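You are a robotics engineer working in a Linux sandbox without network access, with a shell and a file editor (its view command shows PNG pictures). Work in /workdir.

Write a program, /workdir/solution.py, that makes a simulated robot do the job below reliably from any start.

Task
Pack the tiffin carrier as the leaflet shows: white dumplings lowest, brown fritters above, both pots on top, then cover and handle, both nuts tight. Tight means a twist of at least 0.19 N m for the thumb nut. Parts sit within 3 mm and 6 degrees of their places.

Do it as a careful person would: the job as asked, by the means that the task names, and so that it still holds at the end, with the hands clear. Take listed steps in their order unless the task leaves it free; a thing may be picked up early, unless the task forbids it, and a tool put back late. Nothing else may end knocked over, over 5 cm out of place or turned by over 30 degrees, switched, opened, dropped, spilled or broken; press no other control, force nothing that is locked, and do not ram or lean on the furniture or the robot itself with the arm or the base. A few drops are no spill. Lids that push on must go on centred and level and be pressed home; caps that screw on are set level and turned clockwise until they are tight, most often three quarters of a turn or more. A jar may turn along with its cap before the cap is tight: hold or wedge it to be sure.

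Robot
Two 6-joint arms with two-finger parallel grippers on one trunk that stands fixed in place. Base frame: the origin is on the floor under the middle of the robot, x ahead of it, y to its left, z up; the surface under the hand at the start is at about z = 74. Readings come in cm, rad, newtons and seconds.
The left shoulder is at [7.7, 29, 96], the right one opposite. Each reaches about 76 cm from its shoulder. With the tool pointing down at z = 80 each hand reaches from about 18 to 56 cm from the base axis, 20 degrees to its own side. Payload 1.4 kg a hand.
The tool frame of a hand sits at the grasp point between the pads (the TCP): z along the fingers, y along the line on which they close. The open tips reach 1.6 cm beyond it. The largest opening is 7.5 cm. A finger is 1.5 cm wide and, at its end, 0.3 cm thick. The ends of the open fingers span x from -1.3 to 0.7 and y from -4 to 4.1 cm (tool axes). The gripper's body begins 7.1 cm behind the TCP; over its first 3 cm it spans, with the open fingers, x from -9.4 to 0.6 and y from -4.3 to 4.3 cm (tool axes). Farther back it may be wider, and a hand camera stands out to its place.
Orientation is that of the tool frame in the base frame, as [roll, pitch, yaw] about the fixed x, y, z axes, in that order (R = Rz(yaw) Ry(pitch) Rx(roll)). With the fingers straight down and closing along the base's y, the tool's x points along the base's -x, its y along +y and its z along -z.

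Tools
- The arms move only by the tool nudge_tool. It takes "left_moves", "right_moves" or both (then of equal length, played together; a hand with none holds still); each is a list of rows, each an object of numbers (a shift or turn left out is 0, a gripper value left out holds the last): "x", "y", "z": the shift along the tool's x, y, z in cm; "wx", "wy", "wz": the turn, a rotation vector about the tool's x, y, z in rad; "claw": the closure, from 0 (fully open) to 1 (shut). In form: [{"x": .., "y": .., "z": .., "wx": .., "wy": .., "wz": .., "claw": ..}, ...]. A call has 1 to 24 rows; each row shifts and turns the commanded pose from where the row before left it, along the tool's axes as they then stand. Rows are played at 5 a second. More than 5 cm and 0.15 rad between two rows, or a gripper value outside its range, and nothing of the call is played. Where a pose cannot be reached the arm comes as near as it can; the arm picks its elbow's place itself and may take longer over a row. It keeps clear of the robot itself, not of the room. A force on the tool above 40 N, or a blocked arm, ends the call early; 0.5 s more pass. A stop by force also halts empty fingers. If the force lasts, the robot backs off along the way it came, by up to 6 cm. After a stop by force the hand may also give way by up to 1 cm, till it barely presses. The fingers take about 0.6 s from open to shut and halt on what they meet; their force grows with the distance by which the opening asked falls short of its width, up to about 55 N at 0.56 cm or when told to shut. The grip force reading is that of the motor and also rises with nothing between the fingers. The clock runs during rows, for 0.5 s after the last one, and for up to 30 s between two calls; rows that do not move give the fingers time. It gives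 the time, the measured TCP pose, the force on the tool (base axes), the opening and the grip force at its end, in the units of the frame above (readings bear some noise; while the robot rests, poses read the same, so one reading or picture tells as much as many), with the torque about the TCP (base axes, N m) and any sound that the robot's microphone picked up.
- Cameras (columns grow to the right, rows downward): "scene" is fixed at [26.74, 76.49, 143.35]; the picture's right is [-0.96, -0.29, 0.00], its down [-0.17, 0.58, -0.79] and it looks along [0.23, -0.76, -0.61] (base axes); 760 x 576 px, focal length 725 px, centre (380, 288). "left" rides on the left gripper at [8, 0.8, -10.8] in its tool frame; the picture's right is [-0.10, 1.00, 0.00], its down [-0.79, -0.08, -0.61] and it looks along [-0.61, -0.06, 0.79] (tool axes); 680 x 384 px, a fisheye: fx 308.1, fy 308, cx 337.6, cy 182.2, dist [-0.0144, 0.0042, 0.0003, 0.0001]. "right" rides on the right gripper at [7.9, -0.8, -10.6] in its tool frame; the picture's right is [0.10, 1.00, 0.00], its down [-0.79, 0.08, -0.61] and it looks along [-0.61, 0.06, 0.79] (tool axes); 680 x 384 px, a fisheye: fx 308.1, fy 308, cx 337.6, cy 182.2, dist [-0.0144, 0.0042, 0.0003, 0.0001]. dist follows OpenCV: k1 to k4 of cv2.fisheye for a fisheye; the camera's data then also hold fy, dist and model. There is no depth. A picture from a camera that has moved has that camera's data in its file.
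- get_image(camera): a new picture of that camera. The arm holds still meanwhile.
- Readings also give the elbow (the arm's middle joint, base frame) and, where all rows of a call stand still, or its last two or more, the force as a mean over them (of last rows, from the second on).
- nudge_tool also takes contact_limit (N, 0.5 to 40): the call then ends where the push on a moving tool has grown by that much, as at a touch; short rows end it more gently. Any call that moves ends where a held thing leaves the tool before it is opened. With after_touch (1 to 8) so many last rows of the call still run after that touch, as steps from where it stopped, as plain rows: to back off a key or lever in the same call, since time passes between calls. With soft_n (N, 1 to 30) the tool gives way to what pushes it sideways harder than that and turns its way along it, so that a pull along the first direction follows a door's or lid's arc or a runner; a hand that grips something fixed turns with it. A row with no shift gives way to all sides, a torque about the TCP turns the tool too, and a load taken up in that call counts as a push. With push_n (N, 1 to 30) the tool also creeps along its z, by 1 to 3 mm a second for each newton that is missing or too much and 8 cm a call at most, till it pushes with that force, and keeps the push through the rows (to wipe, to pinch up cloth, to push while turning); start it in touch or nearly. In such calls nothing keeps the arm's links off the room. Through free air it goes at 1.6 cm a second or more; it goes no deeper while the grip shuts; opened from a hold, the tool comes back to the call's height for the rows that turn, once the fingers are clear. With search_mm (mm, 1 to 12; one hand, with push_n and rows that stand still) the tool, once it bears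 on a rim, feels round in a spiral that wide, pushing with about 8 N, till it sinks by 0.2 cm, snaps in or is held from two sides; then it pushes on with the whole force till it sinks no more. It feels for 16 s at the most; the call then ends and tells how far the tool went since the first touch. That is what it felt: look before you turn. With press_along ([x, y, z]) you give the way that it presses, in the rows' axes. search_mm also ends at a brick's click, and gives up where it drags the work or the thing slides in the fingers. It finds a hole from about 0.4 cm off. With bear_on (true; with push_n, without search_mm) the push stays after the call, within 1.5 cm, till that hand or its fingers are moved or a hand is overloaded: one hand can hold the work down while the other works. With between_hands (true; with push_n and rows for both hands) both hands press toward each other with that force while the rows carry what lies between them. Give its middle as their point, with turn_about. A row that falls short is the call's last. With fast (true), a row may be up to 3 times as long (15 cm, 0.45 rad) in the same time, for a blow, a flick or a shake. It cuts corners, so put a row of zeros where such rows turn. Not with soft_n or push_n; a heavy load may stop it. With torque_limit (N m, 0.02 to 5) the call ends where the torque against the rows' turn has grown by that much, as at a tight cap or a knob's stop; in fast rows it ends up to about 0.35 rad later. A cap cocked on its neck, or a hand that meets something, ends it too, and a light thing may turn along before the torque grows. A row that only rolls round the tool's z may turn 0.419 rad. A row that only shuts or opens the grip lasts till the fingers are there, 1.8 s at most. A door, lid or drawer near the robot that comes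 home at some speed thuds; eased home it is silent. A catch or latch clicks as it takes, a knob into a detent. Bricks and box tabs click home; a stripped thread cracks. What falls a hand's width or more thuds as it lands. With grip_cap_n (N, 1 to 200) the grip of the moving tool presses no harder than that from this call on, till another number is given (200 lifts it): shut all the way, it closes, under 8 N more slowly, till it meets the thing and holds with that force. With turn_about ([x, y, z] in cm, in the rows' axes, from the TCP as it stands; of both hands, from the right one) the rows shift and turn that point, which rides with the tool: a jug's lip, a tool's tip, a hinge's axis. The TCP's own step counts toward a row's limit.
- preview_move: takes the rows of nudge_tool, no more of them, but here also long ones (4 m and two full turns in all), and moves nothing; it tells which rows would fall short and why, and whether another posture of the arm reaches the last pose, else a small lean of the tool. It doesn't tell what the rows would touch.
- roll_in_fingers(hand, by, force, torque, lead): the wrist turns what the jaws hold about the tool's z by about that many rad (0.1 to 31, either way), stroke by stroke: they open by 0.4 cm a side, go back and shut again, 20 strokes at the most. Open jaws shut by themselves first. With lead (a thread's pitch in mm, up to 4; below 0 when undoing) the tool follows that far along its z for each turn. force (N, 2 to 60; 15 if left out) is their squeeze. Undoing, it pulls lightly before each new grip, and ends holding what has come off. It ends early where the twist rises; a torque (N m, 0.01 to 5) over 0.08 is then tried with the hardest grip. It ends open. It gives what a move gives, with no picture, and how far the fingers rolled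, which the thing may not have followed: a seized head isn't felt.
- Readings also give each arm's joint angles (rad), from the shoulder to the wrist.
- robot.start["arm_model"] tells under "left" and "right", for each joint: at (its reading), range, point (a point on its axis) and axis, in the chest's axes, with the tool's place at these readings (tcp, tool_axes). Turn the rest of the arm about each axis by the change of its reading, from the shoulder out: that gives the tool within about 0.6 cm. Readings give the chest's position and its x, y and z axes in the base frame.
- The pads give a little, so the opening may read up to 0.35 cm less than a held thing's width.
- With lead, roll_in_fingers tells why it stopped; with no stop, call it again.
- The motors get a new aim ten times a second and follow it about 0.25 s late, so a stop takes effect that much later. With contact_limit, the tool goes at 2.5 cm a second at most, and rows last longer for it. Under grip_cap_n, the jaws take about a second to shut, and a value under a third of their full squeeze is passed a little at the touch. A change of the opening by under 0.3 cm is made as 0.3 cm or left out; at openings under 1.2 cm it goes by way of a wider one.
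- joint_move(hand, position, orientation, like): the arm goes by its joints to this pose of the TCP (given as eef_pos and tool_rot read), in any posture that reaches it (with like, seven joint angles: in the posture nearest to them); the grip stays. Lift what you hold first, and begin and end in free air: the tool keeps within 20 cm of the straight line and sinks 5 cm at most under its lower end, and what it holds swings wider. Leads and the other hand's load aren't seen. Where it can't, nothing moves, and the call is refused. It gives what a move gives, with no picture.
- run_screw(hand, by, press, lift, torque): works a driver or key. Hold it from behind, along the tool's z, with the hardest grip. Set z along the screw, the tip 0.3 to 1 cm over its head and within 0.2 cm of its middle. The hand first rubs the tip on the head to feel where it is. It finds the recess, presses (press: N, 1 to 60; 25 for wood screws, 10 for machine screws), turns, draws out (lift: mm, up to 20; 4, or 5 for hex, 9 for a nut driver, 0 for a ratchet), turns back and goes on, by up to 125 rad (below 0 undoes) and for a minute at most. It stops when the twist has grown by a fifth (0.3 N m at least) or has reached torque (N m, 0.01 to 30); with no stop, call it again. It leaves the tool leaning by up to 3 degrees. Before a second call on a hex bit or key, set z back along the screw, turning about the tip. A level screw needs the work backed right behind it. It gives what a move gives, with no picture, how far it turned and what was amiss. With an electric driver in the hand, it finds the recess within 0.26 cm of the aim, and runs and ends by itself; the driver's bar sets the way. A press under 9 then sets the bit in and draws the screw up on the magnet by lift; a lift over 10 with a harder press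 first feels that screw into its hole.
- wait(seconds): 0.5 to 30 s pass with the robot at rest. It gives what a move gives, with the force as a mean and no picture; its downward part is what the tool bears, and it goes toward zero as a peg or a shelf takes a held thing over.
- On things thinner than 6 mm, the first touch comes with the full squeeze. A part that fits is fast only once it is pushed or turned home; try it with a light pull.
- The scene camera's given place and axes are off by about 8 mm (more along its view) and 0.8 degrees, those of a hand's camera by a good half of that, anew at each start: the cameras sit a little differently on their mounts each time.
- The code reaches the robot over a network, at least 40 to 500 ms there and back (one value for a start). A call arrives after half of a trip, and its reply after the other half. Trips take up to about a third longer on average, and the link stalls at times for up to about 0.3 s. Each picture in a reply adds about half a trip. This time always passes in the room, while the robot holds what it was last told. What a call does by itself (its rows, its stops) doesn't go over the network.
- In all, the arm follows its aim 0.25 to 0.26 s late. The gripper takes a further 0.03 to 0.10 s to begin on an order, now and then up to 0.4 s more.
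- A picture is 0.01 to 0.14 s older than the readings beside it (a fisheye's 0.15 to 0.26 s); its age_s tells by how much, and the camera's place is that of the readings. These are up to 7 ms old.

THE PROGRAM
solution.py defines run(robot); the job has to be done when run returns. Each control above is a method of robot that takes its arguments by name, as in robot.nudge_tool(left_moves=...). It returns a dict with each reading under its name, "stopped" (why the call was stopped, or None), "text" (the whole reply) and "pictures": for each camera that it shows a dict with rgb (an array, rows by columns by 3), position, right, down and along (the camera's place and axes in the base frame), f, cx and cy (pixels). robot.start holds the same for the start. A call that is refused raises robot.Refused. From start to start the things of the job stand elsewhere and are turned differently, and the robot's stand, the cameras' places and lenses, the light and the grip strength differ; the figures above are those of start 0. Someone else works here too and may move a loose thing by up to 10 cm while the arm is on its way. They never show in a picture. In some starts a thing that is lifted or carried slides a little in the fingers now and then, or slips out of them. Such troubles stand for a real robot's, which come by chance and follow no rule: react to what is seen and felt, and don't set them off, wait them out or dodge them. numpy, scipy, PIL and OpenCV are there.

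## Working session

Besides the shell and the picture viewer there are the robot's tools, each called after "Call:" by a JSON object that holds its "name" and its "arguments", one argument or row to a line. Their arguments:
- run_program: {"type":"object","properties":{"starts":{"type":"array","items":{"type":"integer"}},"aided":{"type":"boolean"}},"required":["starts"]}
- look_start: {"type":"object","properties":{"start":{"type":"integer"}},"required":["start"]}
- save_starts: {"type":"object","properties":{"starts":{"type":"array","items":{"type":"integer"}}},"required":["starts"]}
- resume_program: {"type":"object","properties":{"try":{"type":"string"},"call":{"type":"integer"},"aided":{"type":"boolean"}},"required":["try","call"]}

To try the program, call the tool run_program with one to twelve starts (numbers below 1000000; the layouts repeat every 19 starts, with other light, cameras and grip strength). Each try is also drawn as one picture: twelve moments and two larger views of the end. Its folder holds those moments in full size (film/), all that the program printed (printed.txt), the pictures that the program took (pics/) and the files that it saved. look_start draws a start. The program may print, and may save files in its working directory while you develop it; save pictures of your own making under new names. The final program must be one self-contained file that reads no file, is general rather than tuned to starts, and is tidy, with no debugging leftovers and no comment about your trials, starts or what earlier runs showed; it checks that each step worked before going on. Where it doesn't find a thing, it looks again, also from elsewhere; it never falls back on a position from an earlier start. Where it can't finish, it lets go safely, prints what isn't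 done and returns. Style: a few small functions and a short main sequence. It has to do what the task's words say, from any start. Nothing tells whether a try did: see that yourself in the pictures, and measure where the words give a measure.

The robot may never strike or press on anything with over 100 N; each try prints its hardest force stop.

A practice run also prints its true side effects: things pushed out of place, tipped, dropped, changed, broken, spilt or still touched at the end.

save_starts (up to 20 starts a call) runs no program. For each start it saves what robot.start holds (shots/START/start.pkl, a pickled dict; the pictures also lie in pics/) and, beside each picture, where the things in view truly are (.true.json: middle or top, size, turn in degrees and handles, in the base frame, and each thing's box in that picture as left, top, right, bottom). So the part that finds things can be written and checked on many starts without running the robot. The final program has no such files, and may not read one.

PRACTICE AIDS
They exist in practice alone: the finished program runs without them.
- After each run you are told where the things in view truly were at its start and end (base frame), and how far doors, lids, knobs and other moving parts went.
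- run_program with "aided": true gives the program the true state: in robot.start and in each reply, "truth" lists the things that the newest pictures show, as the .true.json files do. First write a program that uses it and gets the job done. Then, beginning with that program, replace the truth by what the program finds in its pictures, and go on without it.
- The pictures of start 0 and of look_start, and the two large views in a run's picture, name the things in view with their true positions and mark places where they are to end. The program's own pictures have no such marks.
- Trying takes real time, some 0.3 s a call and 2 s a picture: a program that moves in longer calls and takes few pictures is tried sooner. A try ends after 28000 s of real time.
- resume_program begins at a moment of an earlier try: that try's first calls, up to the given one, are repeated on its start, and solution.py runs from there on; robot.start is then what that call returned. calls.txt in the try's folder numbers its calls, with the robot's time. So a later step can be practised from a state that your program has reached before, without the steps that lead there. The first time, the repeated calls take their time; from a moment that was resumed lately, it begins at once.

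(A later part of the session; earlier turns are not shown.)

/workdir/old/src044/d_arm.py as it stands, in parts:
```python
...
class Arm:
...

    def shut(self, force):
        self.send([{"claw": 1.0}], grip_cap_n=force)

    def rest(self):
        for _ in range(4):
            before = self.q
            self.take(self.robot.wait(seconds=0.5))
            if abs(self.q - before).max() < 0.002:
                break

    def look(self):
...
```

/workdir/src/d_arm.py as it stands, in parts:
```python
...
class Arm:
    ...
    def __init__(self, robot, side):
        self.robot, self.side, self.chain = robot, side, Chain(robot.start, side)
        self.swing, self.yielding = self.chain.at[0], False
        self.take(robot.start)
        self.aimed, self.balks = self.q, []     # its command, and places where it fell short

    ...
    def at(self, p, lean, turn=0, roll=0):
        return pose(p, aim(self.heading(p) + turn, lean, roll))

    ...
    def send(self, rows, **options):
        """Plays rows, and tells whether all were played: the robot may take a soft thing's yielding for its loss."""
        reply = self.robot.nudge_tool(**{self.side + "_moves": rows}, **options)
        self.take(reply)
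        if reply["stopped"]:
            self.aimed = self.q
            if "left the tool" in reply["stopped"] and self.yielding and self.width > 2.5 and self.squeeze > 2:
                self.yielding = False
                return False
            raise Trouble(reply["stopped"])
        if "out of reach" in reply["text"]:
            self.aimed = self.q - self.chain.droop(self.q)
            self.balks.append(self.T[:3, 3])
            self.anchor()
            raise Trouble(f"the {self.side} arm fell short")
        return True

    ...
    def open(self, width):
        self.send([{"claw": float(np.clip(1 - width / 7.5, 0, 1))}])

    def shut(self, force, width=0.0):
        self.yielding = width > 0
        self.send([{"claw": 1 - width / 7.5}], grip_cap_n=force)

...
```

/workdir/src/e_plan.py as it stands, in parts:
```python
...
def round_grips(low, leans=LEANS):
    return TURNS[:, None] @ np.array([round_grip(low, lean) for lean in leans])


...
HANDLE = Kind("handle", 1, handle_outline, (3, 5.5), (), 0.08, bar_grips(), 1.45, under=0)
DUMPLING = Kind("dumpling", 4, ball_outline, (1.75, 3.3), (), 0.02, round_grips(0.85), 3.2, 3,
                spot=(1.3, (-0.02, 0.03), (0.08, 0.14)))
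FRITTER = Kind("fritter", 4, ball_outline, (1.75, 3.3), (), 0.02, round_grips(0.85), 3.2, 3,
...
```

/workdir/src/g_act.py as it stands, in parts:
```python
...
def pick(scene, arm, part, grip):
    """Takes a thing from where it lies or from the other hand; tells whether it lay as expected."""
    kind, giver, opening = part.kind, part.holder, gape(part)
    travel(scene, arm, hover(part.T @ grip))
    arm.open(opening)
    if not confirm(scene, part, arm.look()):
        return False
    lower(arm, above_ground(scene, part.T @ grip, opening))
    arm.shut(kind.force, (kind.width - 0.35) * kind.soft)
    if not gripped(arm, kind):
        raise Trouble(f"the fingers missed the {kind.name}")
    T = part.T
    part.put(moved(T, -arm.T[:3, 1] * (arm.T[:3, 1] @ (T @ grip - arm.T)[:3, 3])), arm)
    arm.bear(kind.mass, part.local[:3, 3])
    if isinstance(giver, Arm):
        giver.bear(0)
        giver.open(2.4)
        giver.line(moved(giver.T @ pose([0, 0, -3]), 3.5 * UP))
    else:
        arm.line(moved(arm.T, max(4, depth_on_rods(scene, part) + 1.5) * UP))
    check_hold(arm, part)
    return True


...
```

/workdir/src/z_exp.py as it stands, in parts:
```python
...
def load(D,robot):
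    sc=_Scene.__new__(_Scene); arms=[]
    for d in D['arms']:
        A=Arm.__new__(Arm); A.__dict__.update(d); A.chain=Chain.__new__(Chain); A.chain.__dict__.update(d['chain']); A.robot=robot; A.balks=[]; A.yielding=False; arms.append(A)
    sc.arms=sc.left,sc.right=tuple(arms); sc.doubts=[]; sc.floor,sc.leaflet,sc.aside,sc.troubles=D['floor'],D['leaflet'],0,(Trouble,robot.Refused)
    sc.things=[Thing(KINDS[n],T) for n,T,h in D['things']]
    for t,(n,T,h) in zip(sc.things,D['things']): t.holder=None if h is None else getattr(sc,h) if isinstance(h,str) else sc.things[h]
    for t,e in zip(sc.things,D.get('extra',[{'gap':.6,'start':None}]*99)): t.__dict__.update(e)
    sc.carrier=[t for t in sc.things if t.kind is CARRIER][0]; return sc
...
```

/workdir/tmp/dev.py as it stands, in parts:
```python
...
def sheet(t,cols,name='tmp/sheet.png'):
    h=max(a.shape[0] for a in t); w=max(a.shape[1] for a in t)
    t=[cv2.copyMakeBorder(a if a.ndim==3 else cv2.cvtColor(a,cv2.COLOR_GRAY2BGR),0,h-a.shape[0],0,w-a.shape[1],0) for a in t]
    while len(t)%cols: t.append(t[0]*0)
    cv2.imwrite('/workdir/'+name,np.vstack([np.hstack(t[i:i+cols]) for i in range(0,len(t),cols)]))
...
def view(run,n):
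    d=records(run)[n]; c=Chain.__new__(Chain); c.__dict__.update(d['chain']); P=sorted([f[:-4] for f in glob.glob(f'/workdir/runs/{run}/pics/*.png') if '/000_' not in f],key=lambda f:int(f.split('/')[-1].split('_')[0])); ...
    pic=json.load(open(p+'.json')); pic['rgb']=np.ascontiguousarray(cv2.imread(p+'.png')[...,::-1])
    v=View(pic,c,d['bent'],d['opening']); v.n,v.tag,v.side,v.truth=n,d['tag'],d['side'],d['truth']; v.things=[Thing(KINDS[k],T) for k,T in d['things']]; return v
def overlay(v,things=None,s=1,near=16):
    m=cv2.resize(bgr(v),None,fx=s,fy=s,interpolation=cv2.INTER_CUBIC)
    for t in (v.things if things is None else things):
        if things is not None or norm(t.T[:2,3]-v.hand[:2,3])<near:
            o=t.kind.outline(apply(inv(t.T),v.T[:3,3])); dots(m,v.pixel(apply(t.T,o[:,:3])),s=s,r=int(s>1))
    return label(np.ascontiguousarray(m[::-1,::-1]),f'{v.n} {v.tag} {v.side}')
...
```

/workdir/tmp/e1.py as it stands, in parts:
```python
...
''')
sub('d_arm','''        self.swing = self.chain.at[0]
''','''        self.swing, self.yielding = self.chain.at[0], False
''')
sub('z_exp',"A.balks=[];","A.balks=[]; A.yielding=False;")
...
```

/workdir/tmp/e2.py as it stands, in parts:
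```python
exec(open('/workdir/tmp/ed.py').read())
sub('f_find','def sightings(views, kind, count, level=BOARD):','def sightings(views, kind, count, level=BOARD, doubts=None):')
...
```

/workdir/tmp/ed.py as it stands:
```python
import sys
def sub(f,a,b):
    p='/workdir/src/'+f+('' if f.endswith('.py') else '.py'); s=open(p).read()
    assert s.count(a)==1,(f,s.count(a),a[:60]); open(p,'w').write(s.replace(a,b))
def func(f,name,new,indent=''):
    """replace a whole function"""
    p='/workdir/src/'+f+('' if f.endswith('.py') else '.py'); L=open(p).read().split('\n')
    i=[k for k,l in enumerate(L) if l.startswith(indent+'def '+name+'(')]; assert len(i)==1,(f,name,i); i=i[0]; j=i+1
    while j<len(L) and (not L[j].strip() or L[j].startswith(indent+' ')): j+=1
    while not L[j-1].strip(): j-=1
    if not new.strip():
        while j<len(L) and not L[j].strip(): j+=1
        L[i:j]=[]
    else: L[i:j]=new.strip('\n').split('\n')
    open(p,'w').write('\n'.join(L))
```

Call:
{"name": "resume_program", "arguments": {
  "try": "050_start21",
  "call": 104,
  "aided": true
}}

```text
start 21: the program ran to its end; ended at 516 s after 255 calls; force stops 0; side effects: none; picture: runs/051_start21/film.png
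truly, at the start (base frame, cm): tiffin carrier middle [51.5, 3.7, 82.5], turned -89.0 degrees; four-well tier middle [55.8, 38.1, 77.5], turned -16.0 degrees; rice dumpling middle [38.4, 10.7, 76.4], turned 112.0 degrees; rice dumpling middle [39.2, 5.2, 76.4], turned 174.0 degrees; rice dumpling middle [36.5, -0.7, 76.4], turned 146.0 degrees; rice dumpling middle [36.9, -7.6, 76.4], turned 95.0 degrees; four-well tier middle [35.6, 35.5, 77.5], turned -92.0 degrees; unniyappam fritter middle [29.0, 6.7, 76.4], turned 84.0 degrees; unniyappam fritter middle [31.0, 1.7, 76.4], turned -89.0 degrees; unniyappam fritter middle [29.3, -4.0, 76.4], turned 35.0 degrees; unniyappam fritter middle [31.3, -11.1, 76.4], turned -89.0 degrees; two-well tier middle [59.5, -42.1, 77.5], turned -122.0 degrees; chutney pot middle [55.5, 24.5, 77.0], turned 7.0 degrees; chutney pot middle [45.4, 20.0, 77.0], turned -92.0 degrees; carrier cover middle [32.5, -41.1, 76.4], turned 141.0 degrees; carrying handle middle [46.9, -18.5, 78.0], turned -27.0 degrees
truly, at the end (base frame, cm): tiffin carrier middle [51.5, 3.7, 82.5], turned -89.0 degrees; four-well tier middle [55.8, 38.1, 77.5], turned -16.0 degrees; rice dumpling middle [38.3, 10.5, 76.4], turned 111.0 degrees; rice dumpling middle [39.1, 5.3, 76.4], turned 174.0 degrees; rice dumpling middle [36.4, -0.9, 76.4], turned 144.0 degrees; rice dumpling middle [37.0, -7.7, 76.4], turned 94.0 degrees; four-well tier middle [35.6, 35.5, 77.5], turned -92.0 degrees; unniyappam fritter middle [28.8, 6.5, 76.4], turned 84.0 degrees; unniyappam fritter middle [30.9, 1.8, 76.4], turned -89.0 degrees; unniyappam fritter middle [29.5, -4.0, 76.4], turned 35.0 degrees; unniyappam fritter middle [31.4, -11.2, 76.4], turned -89.0 degrees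; two-well tier middle [59.5, -42.1, 77.5], turned -122.0 degrees; chutney pot middle [55.5, 24.5, 77.0], turned 7.0 degrees; chutney pot middle [45.4, 20.0, 77.0], turned -92.0 degrees; carrier cover middle [32.5, -41.1, 76.4], turned 141.0 degrees; carrying handle middle [46.9, -18.5, 78.0], turned -27.0 degrees
0 troubles; The carrier is packed.
```

```bash
cd /workdir; grep -v "^snap\|refit\|TEXT" runs/051_start21/out.txt | awk '/^BALL/{print ""; print; next} {$1=$1; printf "%s | ",$0}' | sed 's/None//g; s/wait [0-9.]* /w /g' | cut -c1-420
```

```text
BALL dumpling [38.83  4.91 74.73] [(3.7, 200), (3.4, 200), (3.1, 200)]
down 219.8 5.0 0.1 | claw 3.7 200  221.0 3.7 0.1 | claw 3.4 200  222.5 3.4 0.7 | claw 3.1 200 stopped in row 1 (right hand): the held thing left the tool; the commanded pose is now the measured one 224.1 2.98 3.6 | w 2.98 3.1 | w 2.98 3.4 | w 2.98 3.2 | lifted 229.5 2.98 3.2 | w 2.98 3.4 | w 2.98 2.9 | back 239.3 2.98 3.1 | claw 5 200  240.5 4.97 0.0 | 
BALL dumpling [38.04 10.24 74.71] [(3.1, 200)]
down 259.3 4.97 0.1 | claw 3.1 200  260.5 3.1 2.1 | w 3.1 2.2 | w 3.1 1.9 | w 3.1 2.1 | stopped in row 1 (right hand): the held thing left the tool; the commanded pose is now the measured one | lifted 265.5 3.1 2.0 | w 3.1 2.2 | w 3.1 2.1 | back 275.1 3.1 2.0 | claw 5 200  276.3 5.0 0.0 | 
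BALL dumpling [36.22 -1.02 74.72] [(0, 3)]
down 295.8 5.0 0.0 | claw 0 3  297.8 3.1 7.6 | w 2.9 3.9 | w 2.9 3.7 | w 2.9 3.8 | lifted 303.1 2.9 4.0 | w 2.9 4.3 | w 2.9 4.0 | back 310.8 2.9 4.0 | claw 5 200  312.0 5.03 0.1 | 
BALL dumpling [36.57 -7.92 74.77] [(0, 2)]
down 329.6 5.03 0.0 | claw 0 2  332.1 3.1 12.7 | w 2.83 5.6 | w 2.83 5.1 | w 2.85 5.2 | lifted 337.4 2.83 5.4 | w 2.85 5.1 | w 2.83 5.4 | back 345.1 2.83 5.0 | claw 5 200  346.4 5.03 0.1 | 
BALL fritter [ 30.93 -11.35  74.69] [(3.65, 200), (3.35, 200), (3.05, 200)]
down 365.0 5.03 0.1 | claw 3.65 200  366.2 3.62 0.0 | claw 3.35 200 stopped in row 1 (right hand): the held thing left the tool; the commanded pose is now the measured one 367.6 3.35 0.3 | claw 3.05 200  368.8 2.92 4.2 | w 2.92 4.3 | w 2.92 3.9 | w 2.92 4.0 | lifted 374.1 2.92 4.1 | w 2.92 4.1 | w 2.92 4.2 | back 381.8 2.92 4.4 | claw 5 200  383.0 5.03 0.1 | 
BALL fritter [30.66  1.44 74.71] [(3.1, 3)]
down 407.9 5.03 0.0 | claw 3.1 3  409.9 3.0 8.6 | w 2.92 4.2 | w 2.92 4.0 | w 2.92 3.9 | stopped in row 1 (right hand): the held thing left the tool; the commanded pose is now the measured one | lifted 414.4 2.92 4.4 | w 2.92 4.4 | w 2.92 4.2 | back 424.1 2.92 4.5 | claw 5 200  425.3 5.03 0.0 | 
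BALL fritter [28.65  6.36 74.69] [(3.5, 200), (3.15, 200)]
down 442.0 5.03 0.0 | claw 3.5 200  443.2 3.52 0.2 | claw 3.15 200 stopped in row 1 (right hand): the held thing left the tool; the commanded pose is now the measured one 444.5 3.15 1.6 | w 3.15 1.7 | w 3.15 1.9 | w 3.15 1.5 | lifted 449.9 3.15 1.7 | w 3.15 1.4 | w 3.15 2.0 | back 460.6 3.15 1.7 | claw 5 200  461.8 4.95 0.0 | 
BALL fritter [28.89 -4.28 74.67] [(0, 1.5)]
down 479.0 4.95 0.0 | claw 0 1.5  481.0 3.1 7.2 | w 3.02 3.4 | w 3.02 3.2 | w 3.02 2.7 | lifted 486.3 3.02 3.4 | w 3.02 2.4 | w 3.02 3.2 | back 493.9 3.02 2.5 | claw 5 200  495.1 5.03 0.0 | ==== step 2 done, call 349 t 499.8 cpu 4 wall 367 | The carrier is packed. | 
```

```bash
cd /workdir; cat > tmp/e3.py <<'E'
exec(open('/workdir/tmp/ed.py').read())
sub('d_arm','''self.yielding and self.width > 2.5 and self.squeeze > 2:
                self.yielding = False
''','''self.alarms and (self.squeeze > 0.8 or "claw" in rows[0]):
                self.alarms -= 1
''')
func('d_arm','shut','''    def shut(self, force):
        self.alarms = 0
        self.send([{"claw": 1.0}], grip_cap_n=force)

    def cradle(self, width):
        """Closes on a soft thing to a set opening, so that its own spring holds it."""
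        self.alarms = 4
        for opening in (width + 0.55, width):
            self.send([{"claw": 1 - opening / 7.5}], grip_cap_n=200)
''','    ')
sub('d_arm','''        self.swing, self.yielding = self.chain.at[0], False
''','''        self.swing = self.chain.at[0]
        self.alarms = 0     # how many more reports of a lost thing may be false
''')
sub('z_exp',"A.yielding=False;","A.alarms=0;")
sub('g_act','''    arm.shut(kind.force, (kind.width - 0.35) * kind.soft)
''','''    arm.cradle(kind.width - 0.15) if kind.soft else arm.shut(kind.force)
''')
sub('e_plan','round_grips(0.85), 3.2, 3,\n                spot=(1.3, (-0.02','round_grips(0.85), 3.2,\n                spot=(1.3, (-0.02')
sub('e_plan','round_grips(0.85), 3.2, 3,\n               spot=(1.3, (0.36','round_grips(0.85), 3.2,\n               spot=(1.3, (0.36')
E
python3 tmp/e3.py; for f in runs/050_*/out.txt; do grep -q " ray " $f && { echo "## $f"; grep -E "nut at|  ray |stroke|pull|Trouble|hold nut|step 11" $f | awk '/step 11/{exit} {print}' | sed 's/ lag.*//; s/ F .*//; s/   nut at//; s/  */ /g' | awk '/hold nut/{h=$0; sub(/.*\] [0-9.]* by/,"",h); t=$0; sub(/ by.*/,"",t); sub(/.*\] /,"",t); s=$NF; next} /Trouble/{printf " TROUBLE"; next} /ray/{printf " R%s>%s%s:",$(NF-2),int($NF-$(NF-1)),"t" t "s" s; next} /stroke/{printf " TW"; next} /pull/{printf " pull%s\n",$2;next} {gsub(/0\./,"."); if($0!=p)printf "%s",$0; p=$0} END{print ""}' | cut -c1-900; }; done
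```

```text
## runs/050_start19/out.txt
 TROUBLE TROUBLE TROUBLE [-.31 .3 -.16] R-0.12]>72t3.5s0.84: [-.2 .15 -.46] TW pull1.81
 [-.34 .19 -.02] R-0.06]>72t0.4s0.84: [-.04 .02 .11] [-.04 .02 .07] [ . -.01 .04] [ .03 .05 -.03] [ .03 .15 -.33] TW pull1.87
 [-.37 .25 -.02] R-0.06]>72t0.2s0.81: [.02 .07 .04] [-.04 .05 .08] [ .01 -.03 .03] [ .14 -.09 .13] [ .13 .18 -.33] TW pull1.79
 TROUBLE TROUBLE [-.29 .16 -.18] R-0.12]>72t3.5s0.89: [ .01 .05 -.43] TW pull1.82
 [-.4 .3 -.32] R-0.06]>72t0.1s0.82: [ .1 -. -.16] [ .08 -.01 -.19] [-.07 .02 .3 ] [ .14 -.06 -.18] [-.06 .26 -.2 ] [ .09 .17 -.14] [ .02 -.34 .28] [ .08 -.28 .36] [ .2 .33 -.19] [ .15 .34 -.15] [ .14 -1.12 .26] [ .28 -.9 .28] [ .26 .41 -.17] [ .35 .46 -.19] [-.36 .18 -.01] R-0.06]>72t0.2s0.78: [-.07 -.02 .02] [-.05 .02 .01] [ .08 -.04 -.02] [ .14 -.03 -. ] [ .14 .21 -.48] TW pull1.94
 TROUBLE [-.53 .15 -.22] R-0.18]>72t3.2s0.78: [-.1 .16 .11] [-.06 .11 .19] [-.11 .13 .07] [-.01 -.08 .09] [.01 .23 .1 ] [.17 .14 .14] [-.11 -.31 .06] [-.07 -.19 .2 ] [.19 .29 .1 ] [ .29 .32 -.45] TW pull1.91
 [-.3 .24 -.1 ] R-0.12]>72t3.1s0.83: [-.02 .16 .05] [.09 .13 .07] [-. .06 .09] [ .03 -.07 .09] [.18 .17 .11] [.21 .12 .11] [-.21 -.29 -.16] [-.23 -.31 -.41] TW pull0.29
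 [-.05 .63 . ] R-0.05]>48t4.6s0.74: [.12 .06 .09] [.16 .16 .12] [-.11 .03 .17] [-.06 -.11 .11] [.14 .13 .06] [.25 .07 .05] [-.09 -.08 .04] [ .13 -.15 .05] [ .36 .31 -.24] [ .47 .09 -.52] TW pull2.68
 [-.15 .5 -.14] R-0.13]>48t0.6s0.69: [.2 .07 .03] [ .16 .14 -.39] TW pull1.94
 [-.25 .43 -.09] R-0.12]>48t0.3s0.75: [.11 .08 .07] [ .24 .05 -.4 ] TW pull2.14
 TROUBLE [.09 .41 .01] R-0.03]>64t1.4s0.8: [ .02 -.03 .03] [ .1 -.01 .03] [-.19 -. .09] [-.26 -.11 .22] [ .37 -.08 -.26] [ .33 -.17 -.55] TW pull0.21

## runs/050_start20/out.txt
 TROUBLE TROUBLE TROUBLE [-.38 .3 .05] R-0.04]>68t0.6s0.81: [-.05 .04 -.07] [ .01 .01 -.04] [-.12 -.03 -. ] [-.08 -.09 -.01] [.03 .09 .01] [-.01 .15 .01] [-.14 -.21 -.03] [-. -.23 -.06] [ .28 .26 -.16] [ .21 .3 -.53] TW pull0.16
 TROUBLE [-.42 .45 -.1 ] R-0.12]>76t1.1s0.89: [-.03 .09 -.05] [ .04 -.05 -.08] [-.17 -.17 -.15] [-.06 -.24 -.43] TW pull0.2

## runs/050_start23/out.txt
 [-.46 .11 .02] R-0.44]>84t0.9s0.82: [-.04 -.04 -.56] TW pull0.08
 [-.25 .34 .02] R-0.39]>64t1.2s0.82: [ .06 .05 -. ] [-.1 .03 -.51] TW pull0.12

## runs/050_start24/out.txt
 [-.39 .21 -.02] R-0.47]>92t1.0s0.81: [ .08 -.04 .05] [.05 .03 .03] [-.15 -.11 -.53] TW pull0.13
 [-.11 .49 -.04] R-0.11]>96t0.3s0.82: [-.14 -.01 .04] [-.05 -.11 -.02] [-.18 .05 . ] [ .06 -.18 -.58] TW pull0.11

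## runs/050_start26/out.txt
 TROUBLE [-.42 .02 -.01] R-0.44]>92t1.0s0.82: [-.13 -.03 -.54] TW pull0.17
 [-.12 .53 .02] R-0.27]>92t0.6s0.8: [ .01 .03 -.54] TW pull0.16

## runs/050_start32/out.txt
 [-.35 .09 -.08] R-0.45]>100t0.9s0.87: [-.03 -.02 .04] [-.11 -.14 -.51] TW pull0.14
 [ .4 .26 -.02] R0.03]>48t0.3s0.72: [.03 .08 .1 ] [ .04 -.1 .07] [-.03 .1 .06] [-.01 -.16 .1 ] [ .28 -.19 -.01] [ .44 -.13 -.18] [-.14 .17 .04] [-.04 .03 .04] [ .07 -.29 -.6 ] TW pull1.1
 [ .51 .29 -.15] R0.03]>48t0.7s0.67: [ .1 -.05 .12] [ .14 -.21 .1 ] [-.03 .13 .23] [-.01 .02 .12] [ .28 -.24 -.39] TW pull1.17
 [ .52 .23 -.2 ] R]>48t1.2s0.7: [ .03 -.08 .12] [ .11 -.08 .15] [-.05 -.01 .12] [ .04 -.09 .13] [ .14 -.06 .11] [ .32 -.16 -.17] [-.06 .15 .12] [ .03 -.04 .09] [ .14 -.22 -.53] TW pull1.22
 TROUBLE TROUBLE [-.19 .45 .19] R-0.03]>52t2.0s0.77: [-.06 .24 .15] [.17 .12 .2 ] [-.24 -.07 -.2 ] [-.18 -.18 -.37] TW pull1.26
 [-.16 .47 .19] R-0.08]>52t1.0s0.78: [-.1 -.19 -.38] TW pull1.18
 [-.29 .38 -.25] R-0.09]>52t0.1s0.8: [ .01 -.08 -.04] [.24 .06 .01] [ .02 -.02 .04] [ .17 -.09 .05] [ .24 .08 -.01] [.27 .03 .03] [-.2 -.09 .08] [-.07 -.13 .12] [.12 .22 .02] [.12 .33 .02] [-.49 -.36 -.19] [-.47 -.33 -.36] TW pull1.0
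 TROUBLE [-.09 .45 -.06] R-0.28]>100t0.5s0.83: [-.06 .01 -.49] TW pull0.15

## runs/050_start33/out.txt
 [-.48 .12 -. ] R-0.48]>100t0.5s0.84: [-.07 -.02 -.51] TW pull0.19
 [-.04 .48 -.09] R-0.12]>104t1.1s0.77: [ . -. .07] [-.12 .03 -.12] [-.2 -.09 -.57] TW pull1.72
 [-.17 .38 -.14] R]>104t0.4s0.87: [ .01 .13 -.02] [-.06 .13 -.42] TW pull0.18

## runs/050_start34/out.txt
 [-.44 .07 .2 ] R]>116t0.5s0.85: [-.04 -.06 -.22] [-. .07 -.48] TW pull0.13
 [-.13 .48 -.21] R-0.25]>88t0.2s0.8: [-.07 .02 -.55] TW pull0.06

## runs/050_start36/out.txt
 [-.53 .17 -.02] R-0.32]>88t0.1s0.85: [-.12 -.04 -.6 ] TW pull0.13
 [-.16 .53 .07] R-0.27]>96t0.6s0.83: [ .06 .01 -.18] [ .07 .11 -.61] TW pull0.21
```

```bash
cd /workdir; for s in 19 32; do awk '/step 9 done/{p=1} /step 11/{p=0} p' runs/050_start$s/out.txt | grep -B6 " ray " | grep -v "^--" | sed 's/ lag.*//; s/  */ /g' | awk '/^snap/{printf "\n%s %s %s%s%s%s",$2,$5,$6,$7,$8,$9} /hold nut/{sub(/.*by/,"");printf " H%s",$0} /stack by/{printf " S[%s %s %s %s %s %s",$3,$4,$5,$6,$(NF-2),$(NF-1)} /ray/{printf " %s",substr($0,1,30)}'; done; cat tmp/vs.py | head -30
```

```text
 H [-0.15 -0.08 -0.14 -1.77 2.68 -0. ] 0.77
1335 r [65.1-19.193.7] H [-0.54 -0.27 0.04 -1.46 3.04 0.02] 0.84 S[[ 0.18 -0.09 0.02 -0.45] 0.72  ray [ 0.46 0.88 -0.12] -12.97
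1354 r [65.3-18.894. H [-0.04 -0.02 -0.01 -0.39 0.02 0. ] 0.84 S[[ 0.23 -0.14 0.09 ] 0.71  ray [ 0.47 0.88 -0.06] -12.97
1384 r [65.1-18.794.1] H [-0.04 -0.03 -0.01 -0.01 0.06 0. ] 0.81 S[[ 0.08 -0.05 0.06 0.04] 0.71  ray [ 0.47 0.88 -0.06] -12.97 H [-0.15 -0.22 -0.08 -2.91 1.85 0. ] 0.86
1619 r [65.3-19.94.1] H [-0.32 -0.49 0.04 -3.12 2.37 0.01] 0.89 S[[ 0.16 -0.2 0.03 -0.41] 0.69  ray [ 0.46 0.88 -0.12] -13.05
1640 r [65.2-18.594.3] H [-0.01 -0.04 -0.01 0.12 -0.14 -0. ] 0.82 S[[ 0.23 -0.18 0.09 0.11] 0.7  ray [ 0.46 0.88 -0.06] -13.05
1697 r [65.3-18.793.4] H [-0.02 -0.03 -0. -0.01 -0.03 0. ] 0.78 S[[ 0.18 -0.08 0.37 -0.04] 0.65  ray [ 0.47 0.88 -0.06] -13.05 H [-0.01 0.05 0.02 -0.15 0.41 -0. ] 0.82
1836 r [65.1-19.393.9] H [-0.13 -0.16 -0.09 -2.63 1.96 -0. ] 0.78 S[[ 0.09 -0.14 -0.02 -0.47] 0.76  ray [ 0.52 0.84 -0.18] -17.07
1885 r [65.1-19.94.2] H [ 0.01 -0.03 -0.03 -2.51 2.03 0. ] 0.83 S[[ 0.28 -0.19 0.14 0.04] 0.74  ray [ 0.53 0.84 -0.12] -17.07 H [-0.27 -0.65 0. -4.89 2.37 -0.01] 0.78
1977 r [63.-1.994.4]2.57 H [ 0.05 0.09 0.01 4.05 -2.11 0.01] 0.74 S[[ 0.21 -0.21 -0.18 -0.22] 0.71  ray [ 0.83 0.56 -0.05] -17.78
2030 r [63.-2.293.8]2.57 H [-0.01 -0.03 -0. -0.35 0.16 -0. ] 0.69 S[[ 0.01 -0.03 0.15 -0.15] 0.79  ray [ 0.83 0.55 -0.13] -17.78
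2054 r [63.3-2.93.7]2.57 H [ 0. -0.01 -0. 0.24 -0.01 0. ] 0.75 S[[ 0.05 -0.16 0.18 0.04] 0.8  ray [ 0.83 0.55 -0.12] -17.78 H [ 0.33 -0.03 -0.06 0.31 2.35 -0.01] 0.81
2184 l [62.4-1.993.9]2.55 H [ 0.12 -0.02 0.03 -0.17 -1.2 0.02] 0.8 S[[ 0.02 -0.23 -0.15 -0.03] 0.71  ray [ 1. 0.01 -0.03] -61.5340 H [-0. -0.02 -0.03 -0.58 -0.15 0. ] 0.87
791 r [54.1-15.893.9] H [-0.02 -0.02 -0. -0.53 0.5 0. ] 0.87 S[[ 0.07 -0.01 0.1 0.39] 0.67  ray [ 0.15 0.88 -0.45] -23.02 H [-0.12 0.67 -0.1 -5.48 -0.3 -0.02] 0.72
859 l [54.11.594.1]2.56 H [-0.01 0.12 -0.02 0.12 0.27 0. ] 0.72 S[[ 0.02 -0.01 -0.1 0.11] 0.64  ray [ 0.67 -0.74 0.03] -90.70
913 l [54.11.493.5]2.52 H [-0. 0.08 -0. -0.66 -0.16 -0.01] 0.67 S[[-0.01 -0.05 0.11 0. 1.22] 0.63  ray [ 0.67 -0.74 0.03] -90.70
947 l [53.81.593.3]2.52 H [-0.01 0.03 -0.02 0.36 0.26 0.01] 0.7 S[[ 0.02 0.03 0.26 0.33] 0.66  ray [ 0.67 -0.74 0. ] -90.703 H [ 0.13 0.71 0.43 10.55 -3.19 0.07] 0.83
1198 r [52.40.893.7]2.52 H [ 0.01 0.1 0.03 1.75 -0.5 0.02] 0.77 S[[ 0.06 -0. -0.04 ] 0.8  ray [ 0.86 0.5 -0.03] -25.651
1225 r [52.10.793.3]2.52 H [ 0.02 0.06 0.02 1.83 -0.33 0.02] 0.78 S[[-0.07 0.12 -0.1 0. 0.06] 0.76  ray [ 0.86 0.51 -0.08] -25.65
1245 r [52.30.793.5]2.52 H [ 0.01 0.05 -0.01 -0.04 0.08 -0. ] 0.8 S[[-0.03 0.07 -0.15 0. -0.15] 0.76  ray [ 0.85 0.51 -0.09] -25.65 H [-0.05 0.04 0.05 0.29 -0.17 0. ] 0.83
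1415 l [53.81.893.9]2.52 H [-0.02 0.01 0.01 -0.2 0.09 0. ] 0.83 S[[-0.02 0.01 -0. -0. ] 0.7  ray [ 0.92 0.27 -0.28] -78.35exec(open('/workdir/tmp/dev.py').read())
t=[]
for a in sys.argv[1:]:
    if ':' in a:
        run,ns=a.split(':'); run=run.replace('_','_start')
        t+=[overlay(view(run,int(n.rstrip('p'))),[] if n.endswith('p') else None) for n in ns.split(',')]
sheet(t,2)
```

```bash
cd /workdir; cat > tmp/t77.py <<'E'
exec(open('/workdir/tmp/dev.py').read())
t=[]
for run,n in (('050_start19',1354),('050_start19',1640),('050_start19',2030),('050_start32',913),('050_start32',1225),('050_start32',1415)):
    v=view(run,n); im=overlay(v); t.append(cv2.resize(im[100:340,130:550],None,fx=1.6,fy=1.6,interpolation=cv2.INTER_CUBIC))
cv2.imwrite('tmp/sheet.png',np.vstack([np.hstack(t[k:k+2]) for k in (0,2,4)])[...,::-1])
E
grep -A14 "^def overlay\|^def sheet" tmp/dev.py | cut -c1-200; python3 tmp/t77.py
```

```text
def sheet(t,cols,name='tmp/sheet.png'):
    h=max(a.shape[0] for a in t); w=max(a.shape[1] for a in t)
    t=[cv2.copyMakeBorder(a if a.ndim==3 else cv2.cvtColor(a,cv2.COLOR_GRAY2BGR),0,h-a.shape[0],0,w-a.shape[1],0) for a in t]
    while len(t)%cols: t.append(t[0]*0)
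    cv2.imwrite('/workdir/'+name,np.vstack([np.hstack(t[i:i+cols]) for i in range(0,len(t),cols)]))
def label(m,s): cv2.putText(m,str(s),(4,16),0,.55,(0,255,255),1); return m
def oldviews(run,s,chains=None):
    log=pickle.load(open(run+'/log.pkl','rb')); st=start(s)
    chains=chains or {k:Chain(st,k) for k in('left','right')}; V=[]; last={}
    for l in log:
        if l['cam']=='scene': continue
        c=chains[l['side']]; q=c.ik(l['T'],l['q']); q=l['q'] if q is None else q
        b=q+c.sag(q); b[0]-=np.clip(q[0]-last.get(l['side'],c.at[0]),-c.PLAY,c.PLAY); last[l['side']]=q[0]
        v=View(l['pic'],c,b,l['width']); v.log=l; V.append(v)
    return chains,V
--
def overlay(v,things=None,s=1,near=16):
    m=cv2.resize(bgr(v),None,fx=s,fy=s,interpolation=cv2.INTER_CUBIC)
    for t in (v.things if things is None else things):
        if things is not None or norm(t.T[:2,3]-v.hand[:2,3])<near:
            o=t.kind.outline(apply(inv(t.T),v.T[:3,3])); dots(m,v.pixel(apply(t.T,o[:,:3])),s=s,r=int(s>1))
    return label(np.ascontiguousarray(m[::-1,::-1]),f'{v.n} {v.tag} {v.side}')
def ck(run,k): return pickle.load(open(f'/workdir/runs/{run}/ck{k}.pkl','rb'))
def rebuild(run,n=None,k=1):
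    """a scene as it was at a snap (things loose unless set by the caller)"""
    D=ck(run,k); sc=Scene.__new__(Scene); arms=[]
    for d in D['arms']:
        A=Arm.__new__(Arm); A.__dict__.update(d); A.chain=Chain.__new__(Chain); A.chain.__dict__.update(d['chain']); A.balks=[]; arms.append(A)
    sc.arms=sc.left,sc.right=tuple(arms); sc.doubts=[]; sc.floor,sc.leaflet,sc.aside=D['floor'],D['leaflet'],0
    sc.things=[Thing(KINDS[m],T) for m,T,h in D['things']]
    for t,(m,T,h) in zip(sc.things,D['things']): t.holder=None if h is None else getattr(sc,h) if isinstance(h,str) else sc.things[h]
```

View /workdir/tmp/sheet.png

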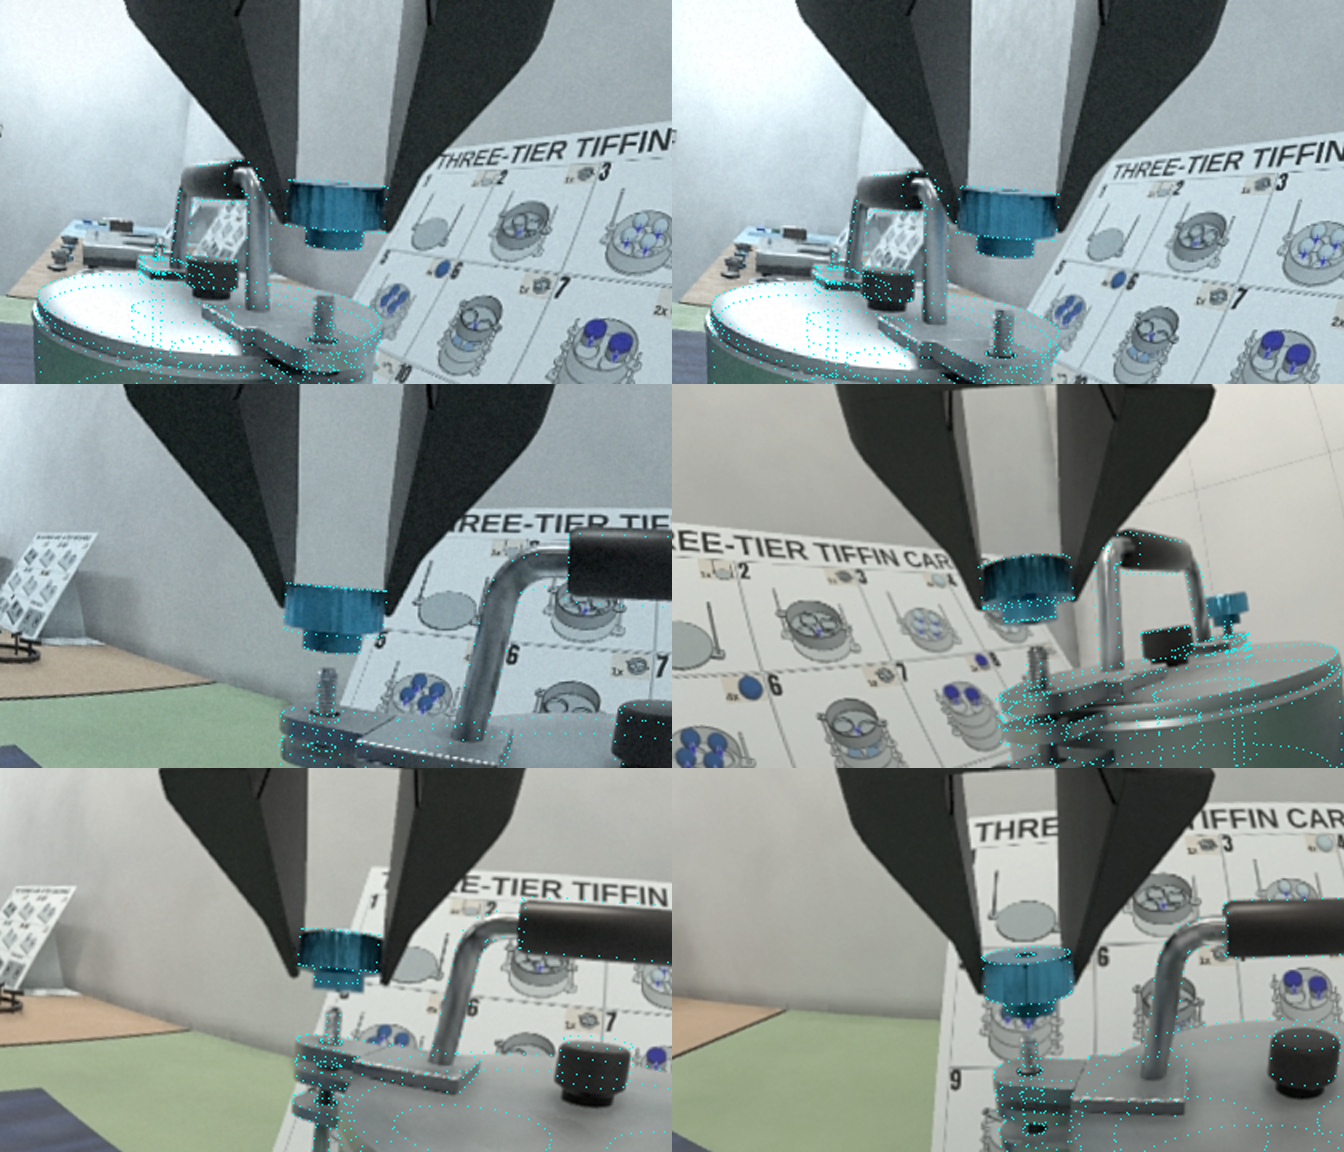

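```bash
cd /workdir; wc -l src/*.py; ls runs | tail -15; cat tmp/mk.sh; cat tmp/tr.sh; cat tmp/sh.sh
```

```text
   254 src/a_geometry.py
   216 src/b_edges.py
   116 src/c_calib.py
   159 src/d_arm.py
   286 src/e_plan.py
   180 src/f_find.py
   424 src/g_act.py
   216 src/h_pack.py
   197 src/i_nuts.py
    66 src/m_main.py
    72 src/z_exp.py
  2186 total
048_start9
049_start3
050_start19
050_start20
050_start21
050_start23
050_start24
050_start25
050_start26
050_start32
050_start33
050_start34
050_start36
050_start37
051_start21
#!/bin/bash
cd /workdir; cat src/[a-y]_*.py src/z_exp.py ${1:+tmp/$1.py} > solution.py; python3 -m py_compile solution.py; rm -rf __pycache__; python3 -m pyflakes solution.py 2>/dev/null | head
#!/bin/bash
# troubles of a batch
cd /workdir; for d in runs/$1_*; do echo "## $d: $(grep '==== step' $d/out.txt | tail -1)"; grep -B1 '^Trouble' $d/out.txt | grep -v '^--' | paste - - | sed 's/Trouble with//; s/stopped in row [0-9]* //; s/; the comm.*//; s/   from //; s/\t/ /' | awk '{c=$3; $2="";$3=""; k=$0; if(k==p){printf ",%s",c}else{printf "%s  %s @%s",(NR>1?"\n":""),k,c}; p=k} END{print ""}' | cut -c1-190; grep -A30 Traceback $d/out.txt | grep "File" | tail -4 | sed 's/.*line/   TB line/' | tr '\n' ' '; done
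#!/bin/bash
# sh.sh run_start from to [keep-regex]: log lines between two calls
awk -v a=$2 -v b=$3 '/^snap /{n=$2} /^   TEXT /{n=$2} /^   stroke /{n=$2} /^====/{n=$6} / call [0-9]+$/{n=$NF} n>=a&&n<=b' /workdir/runs/${1/_/_start}/out.txt | grep -v "^   seen" | python3 -c "
import sys,re
k='${4:-.}'
for l in sys.stdin:
    if l.startswith('snap'): l=' '.join(w for w in l.split() if not re.match(r'.{4,6}\[',w) or re.match(k,w))
    print(re.sub(r' +',' ',l.rstrip())[:200])"
```

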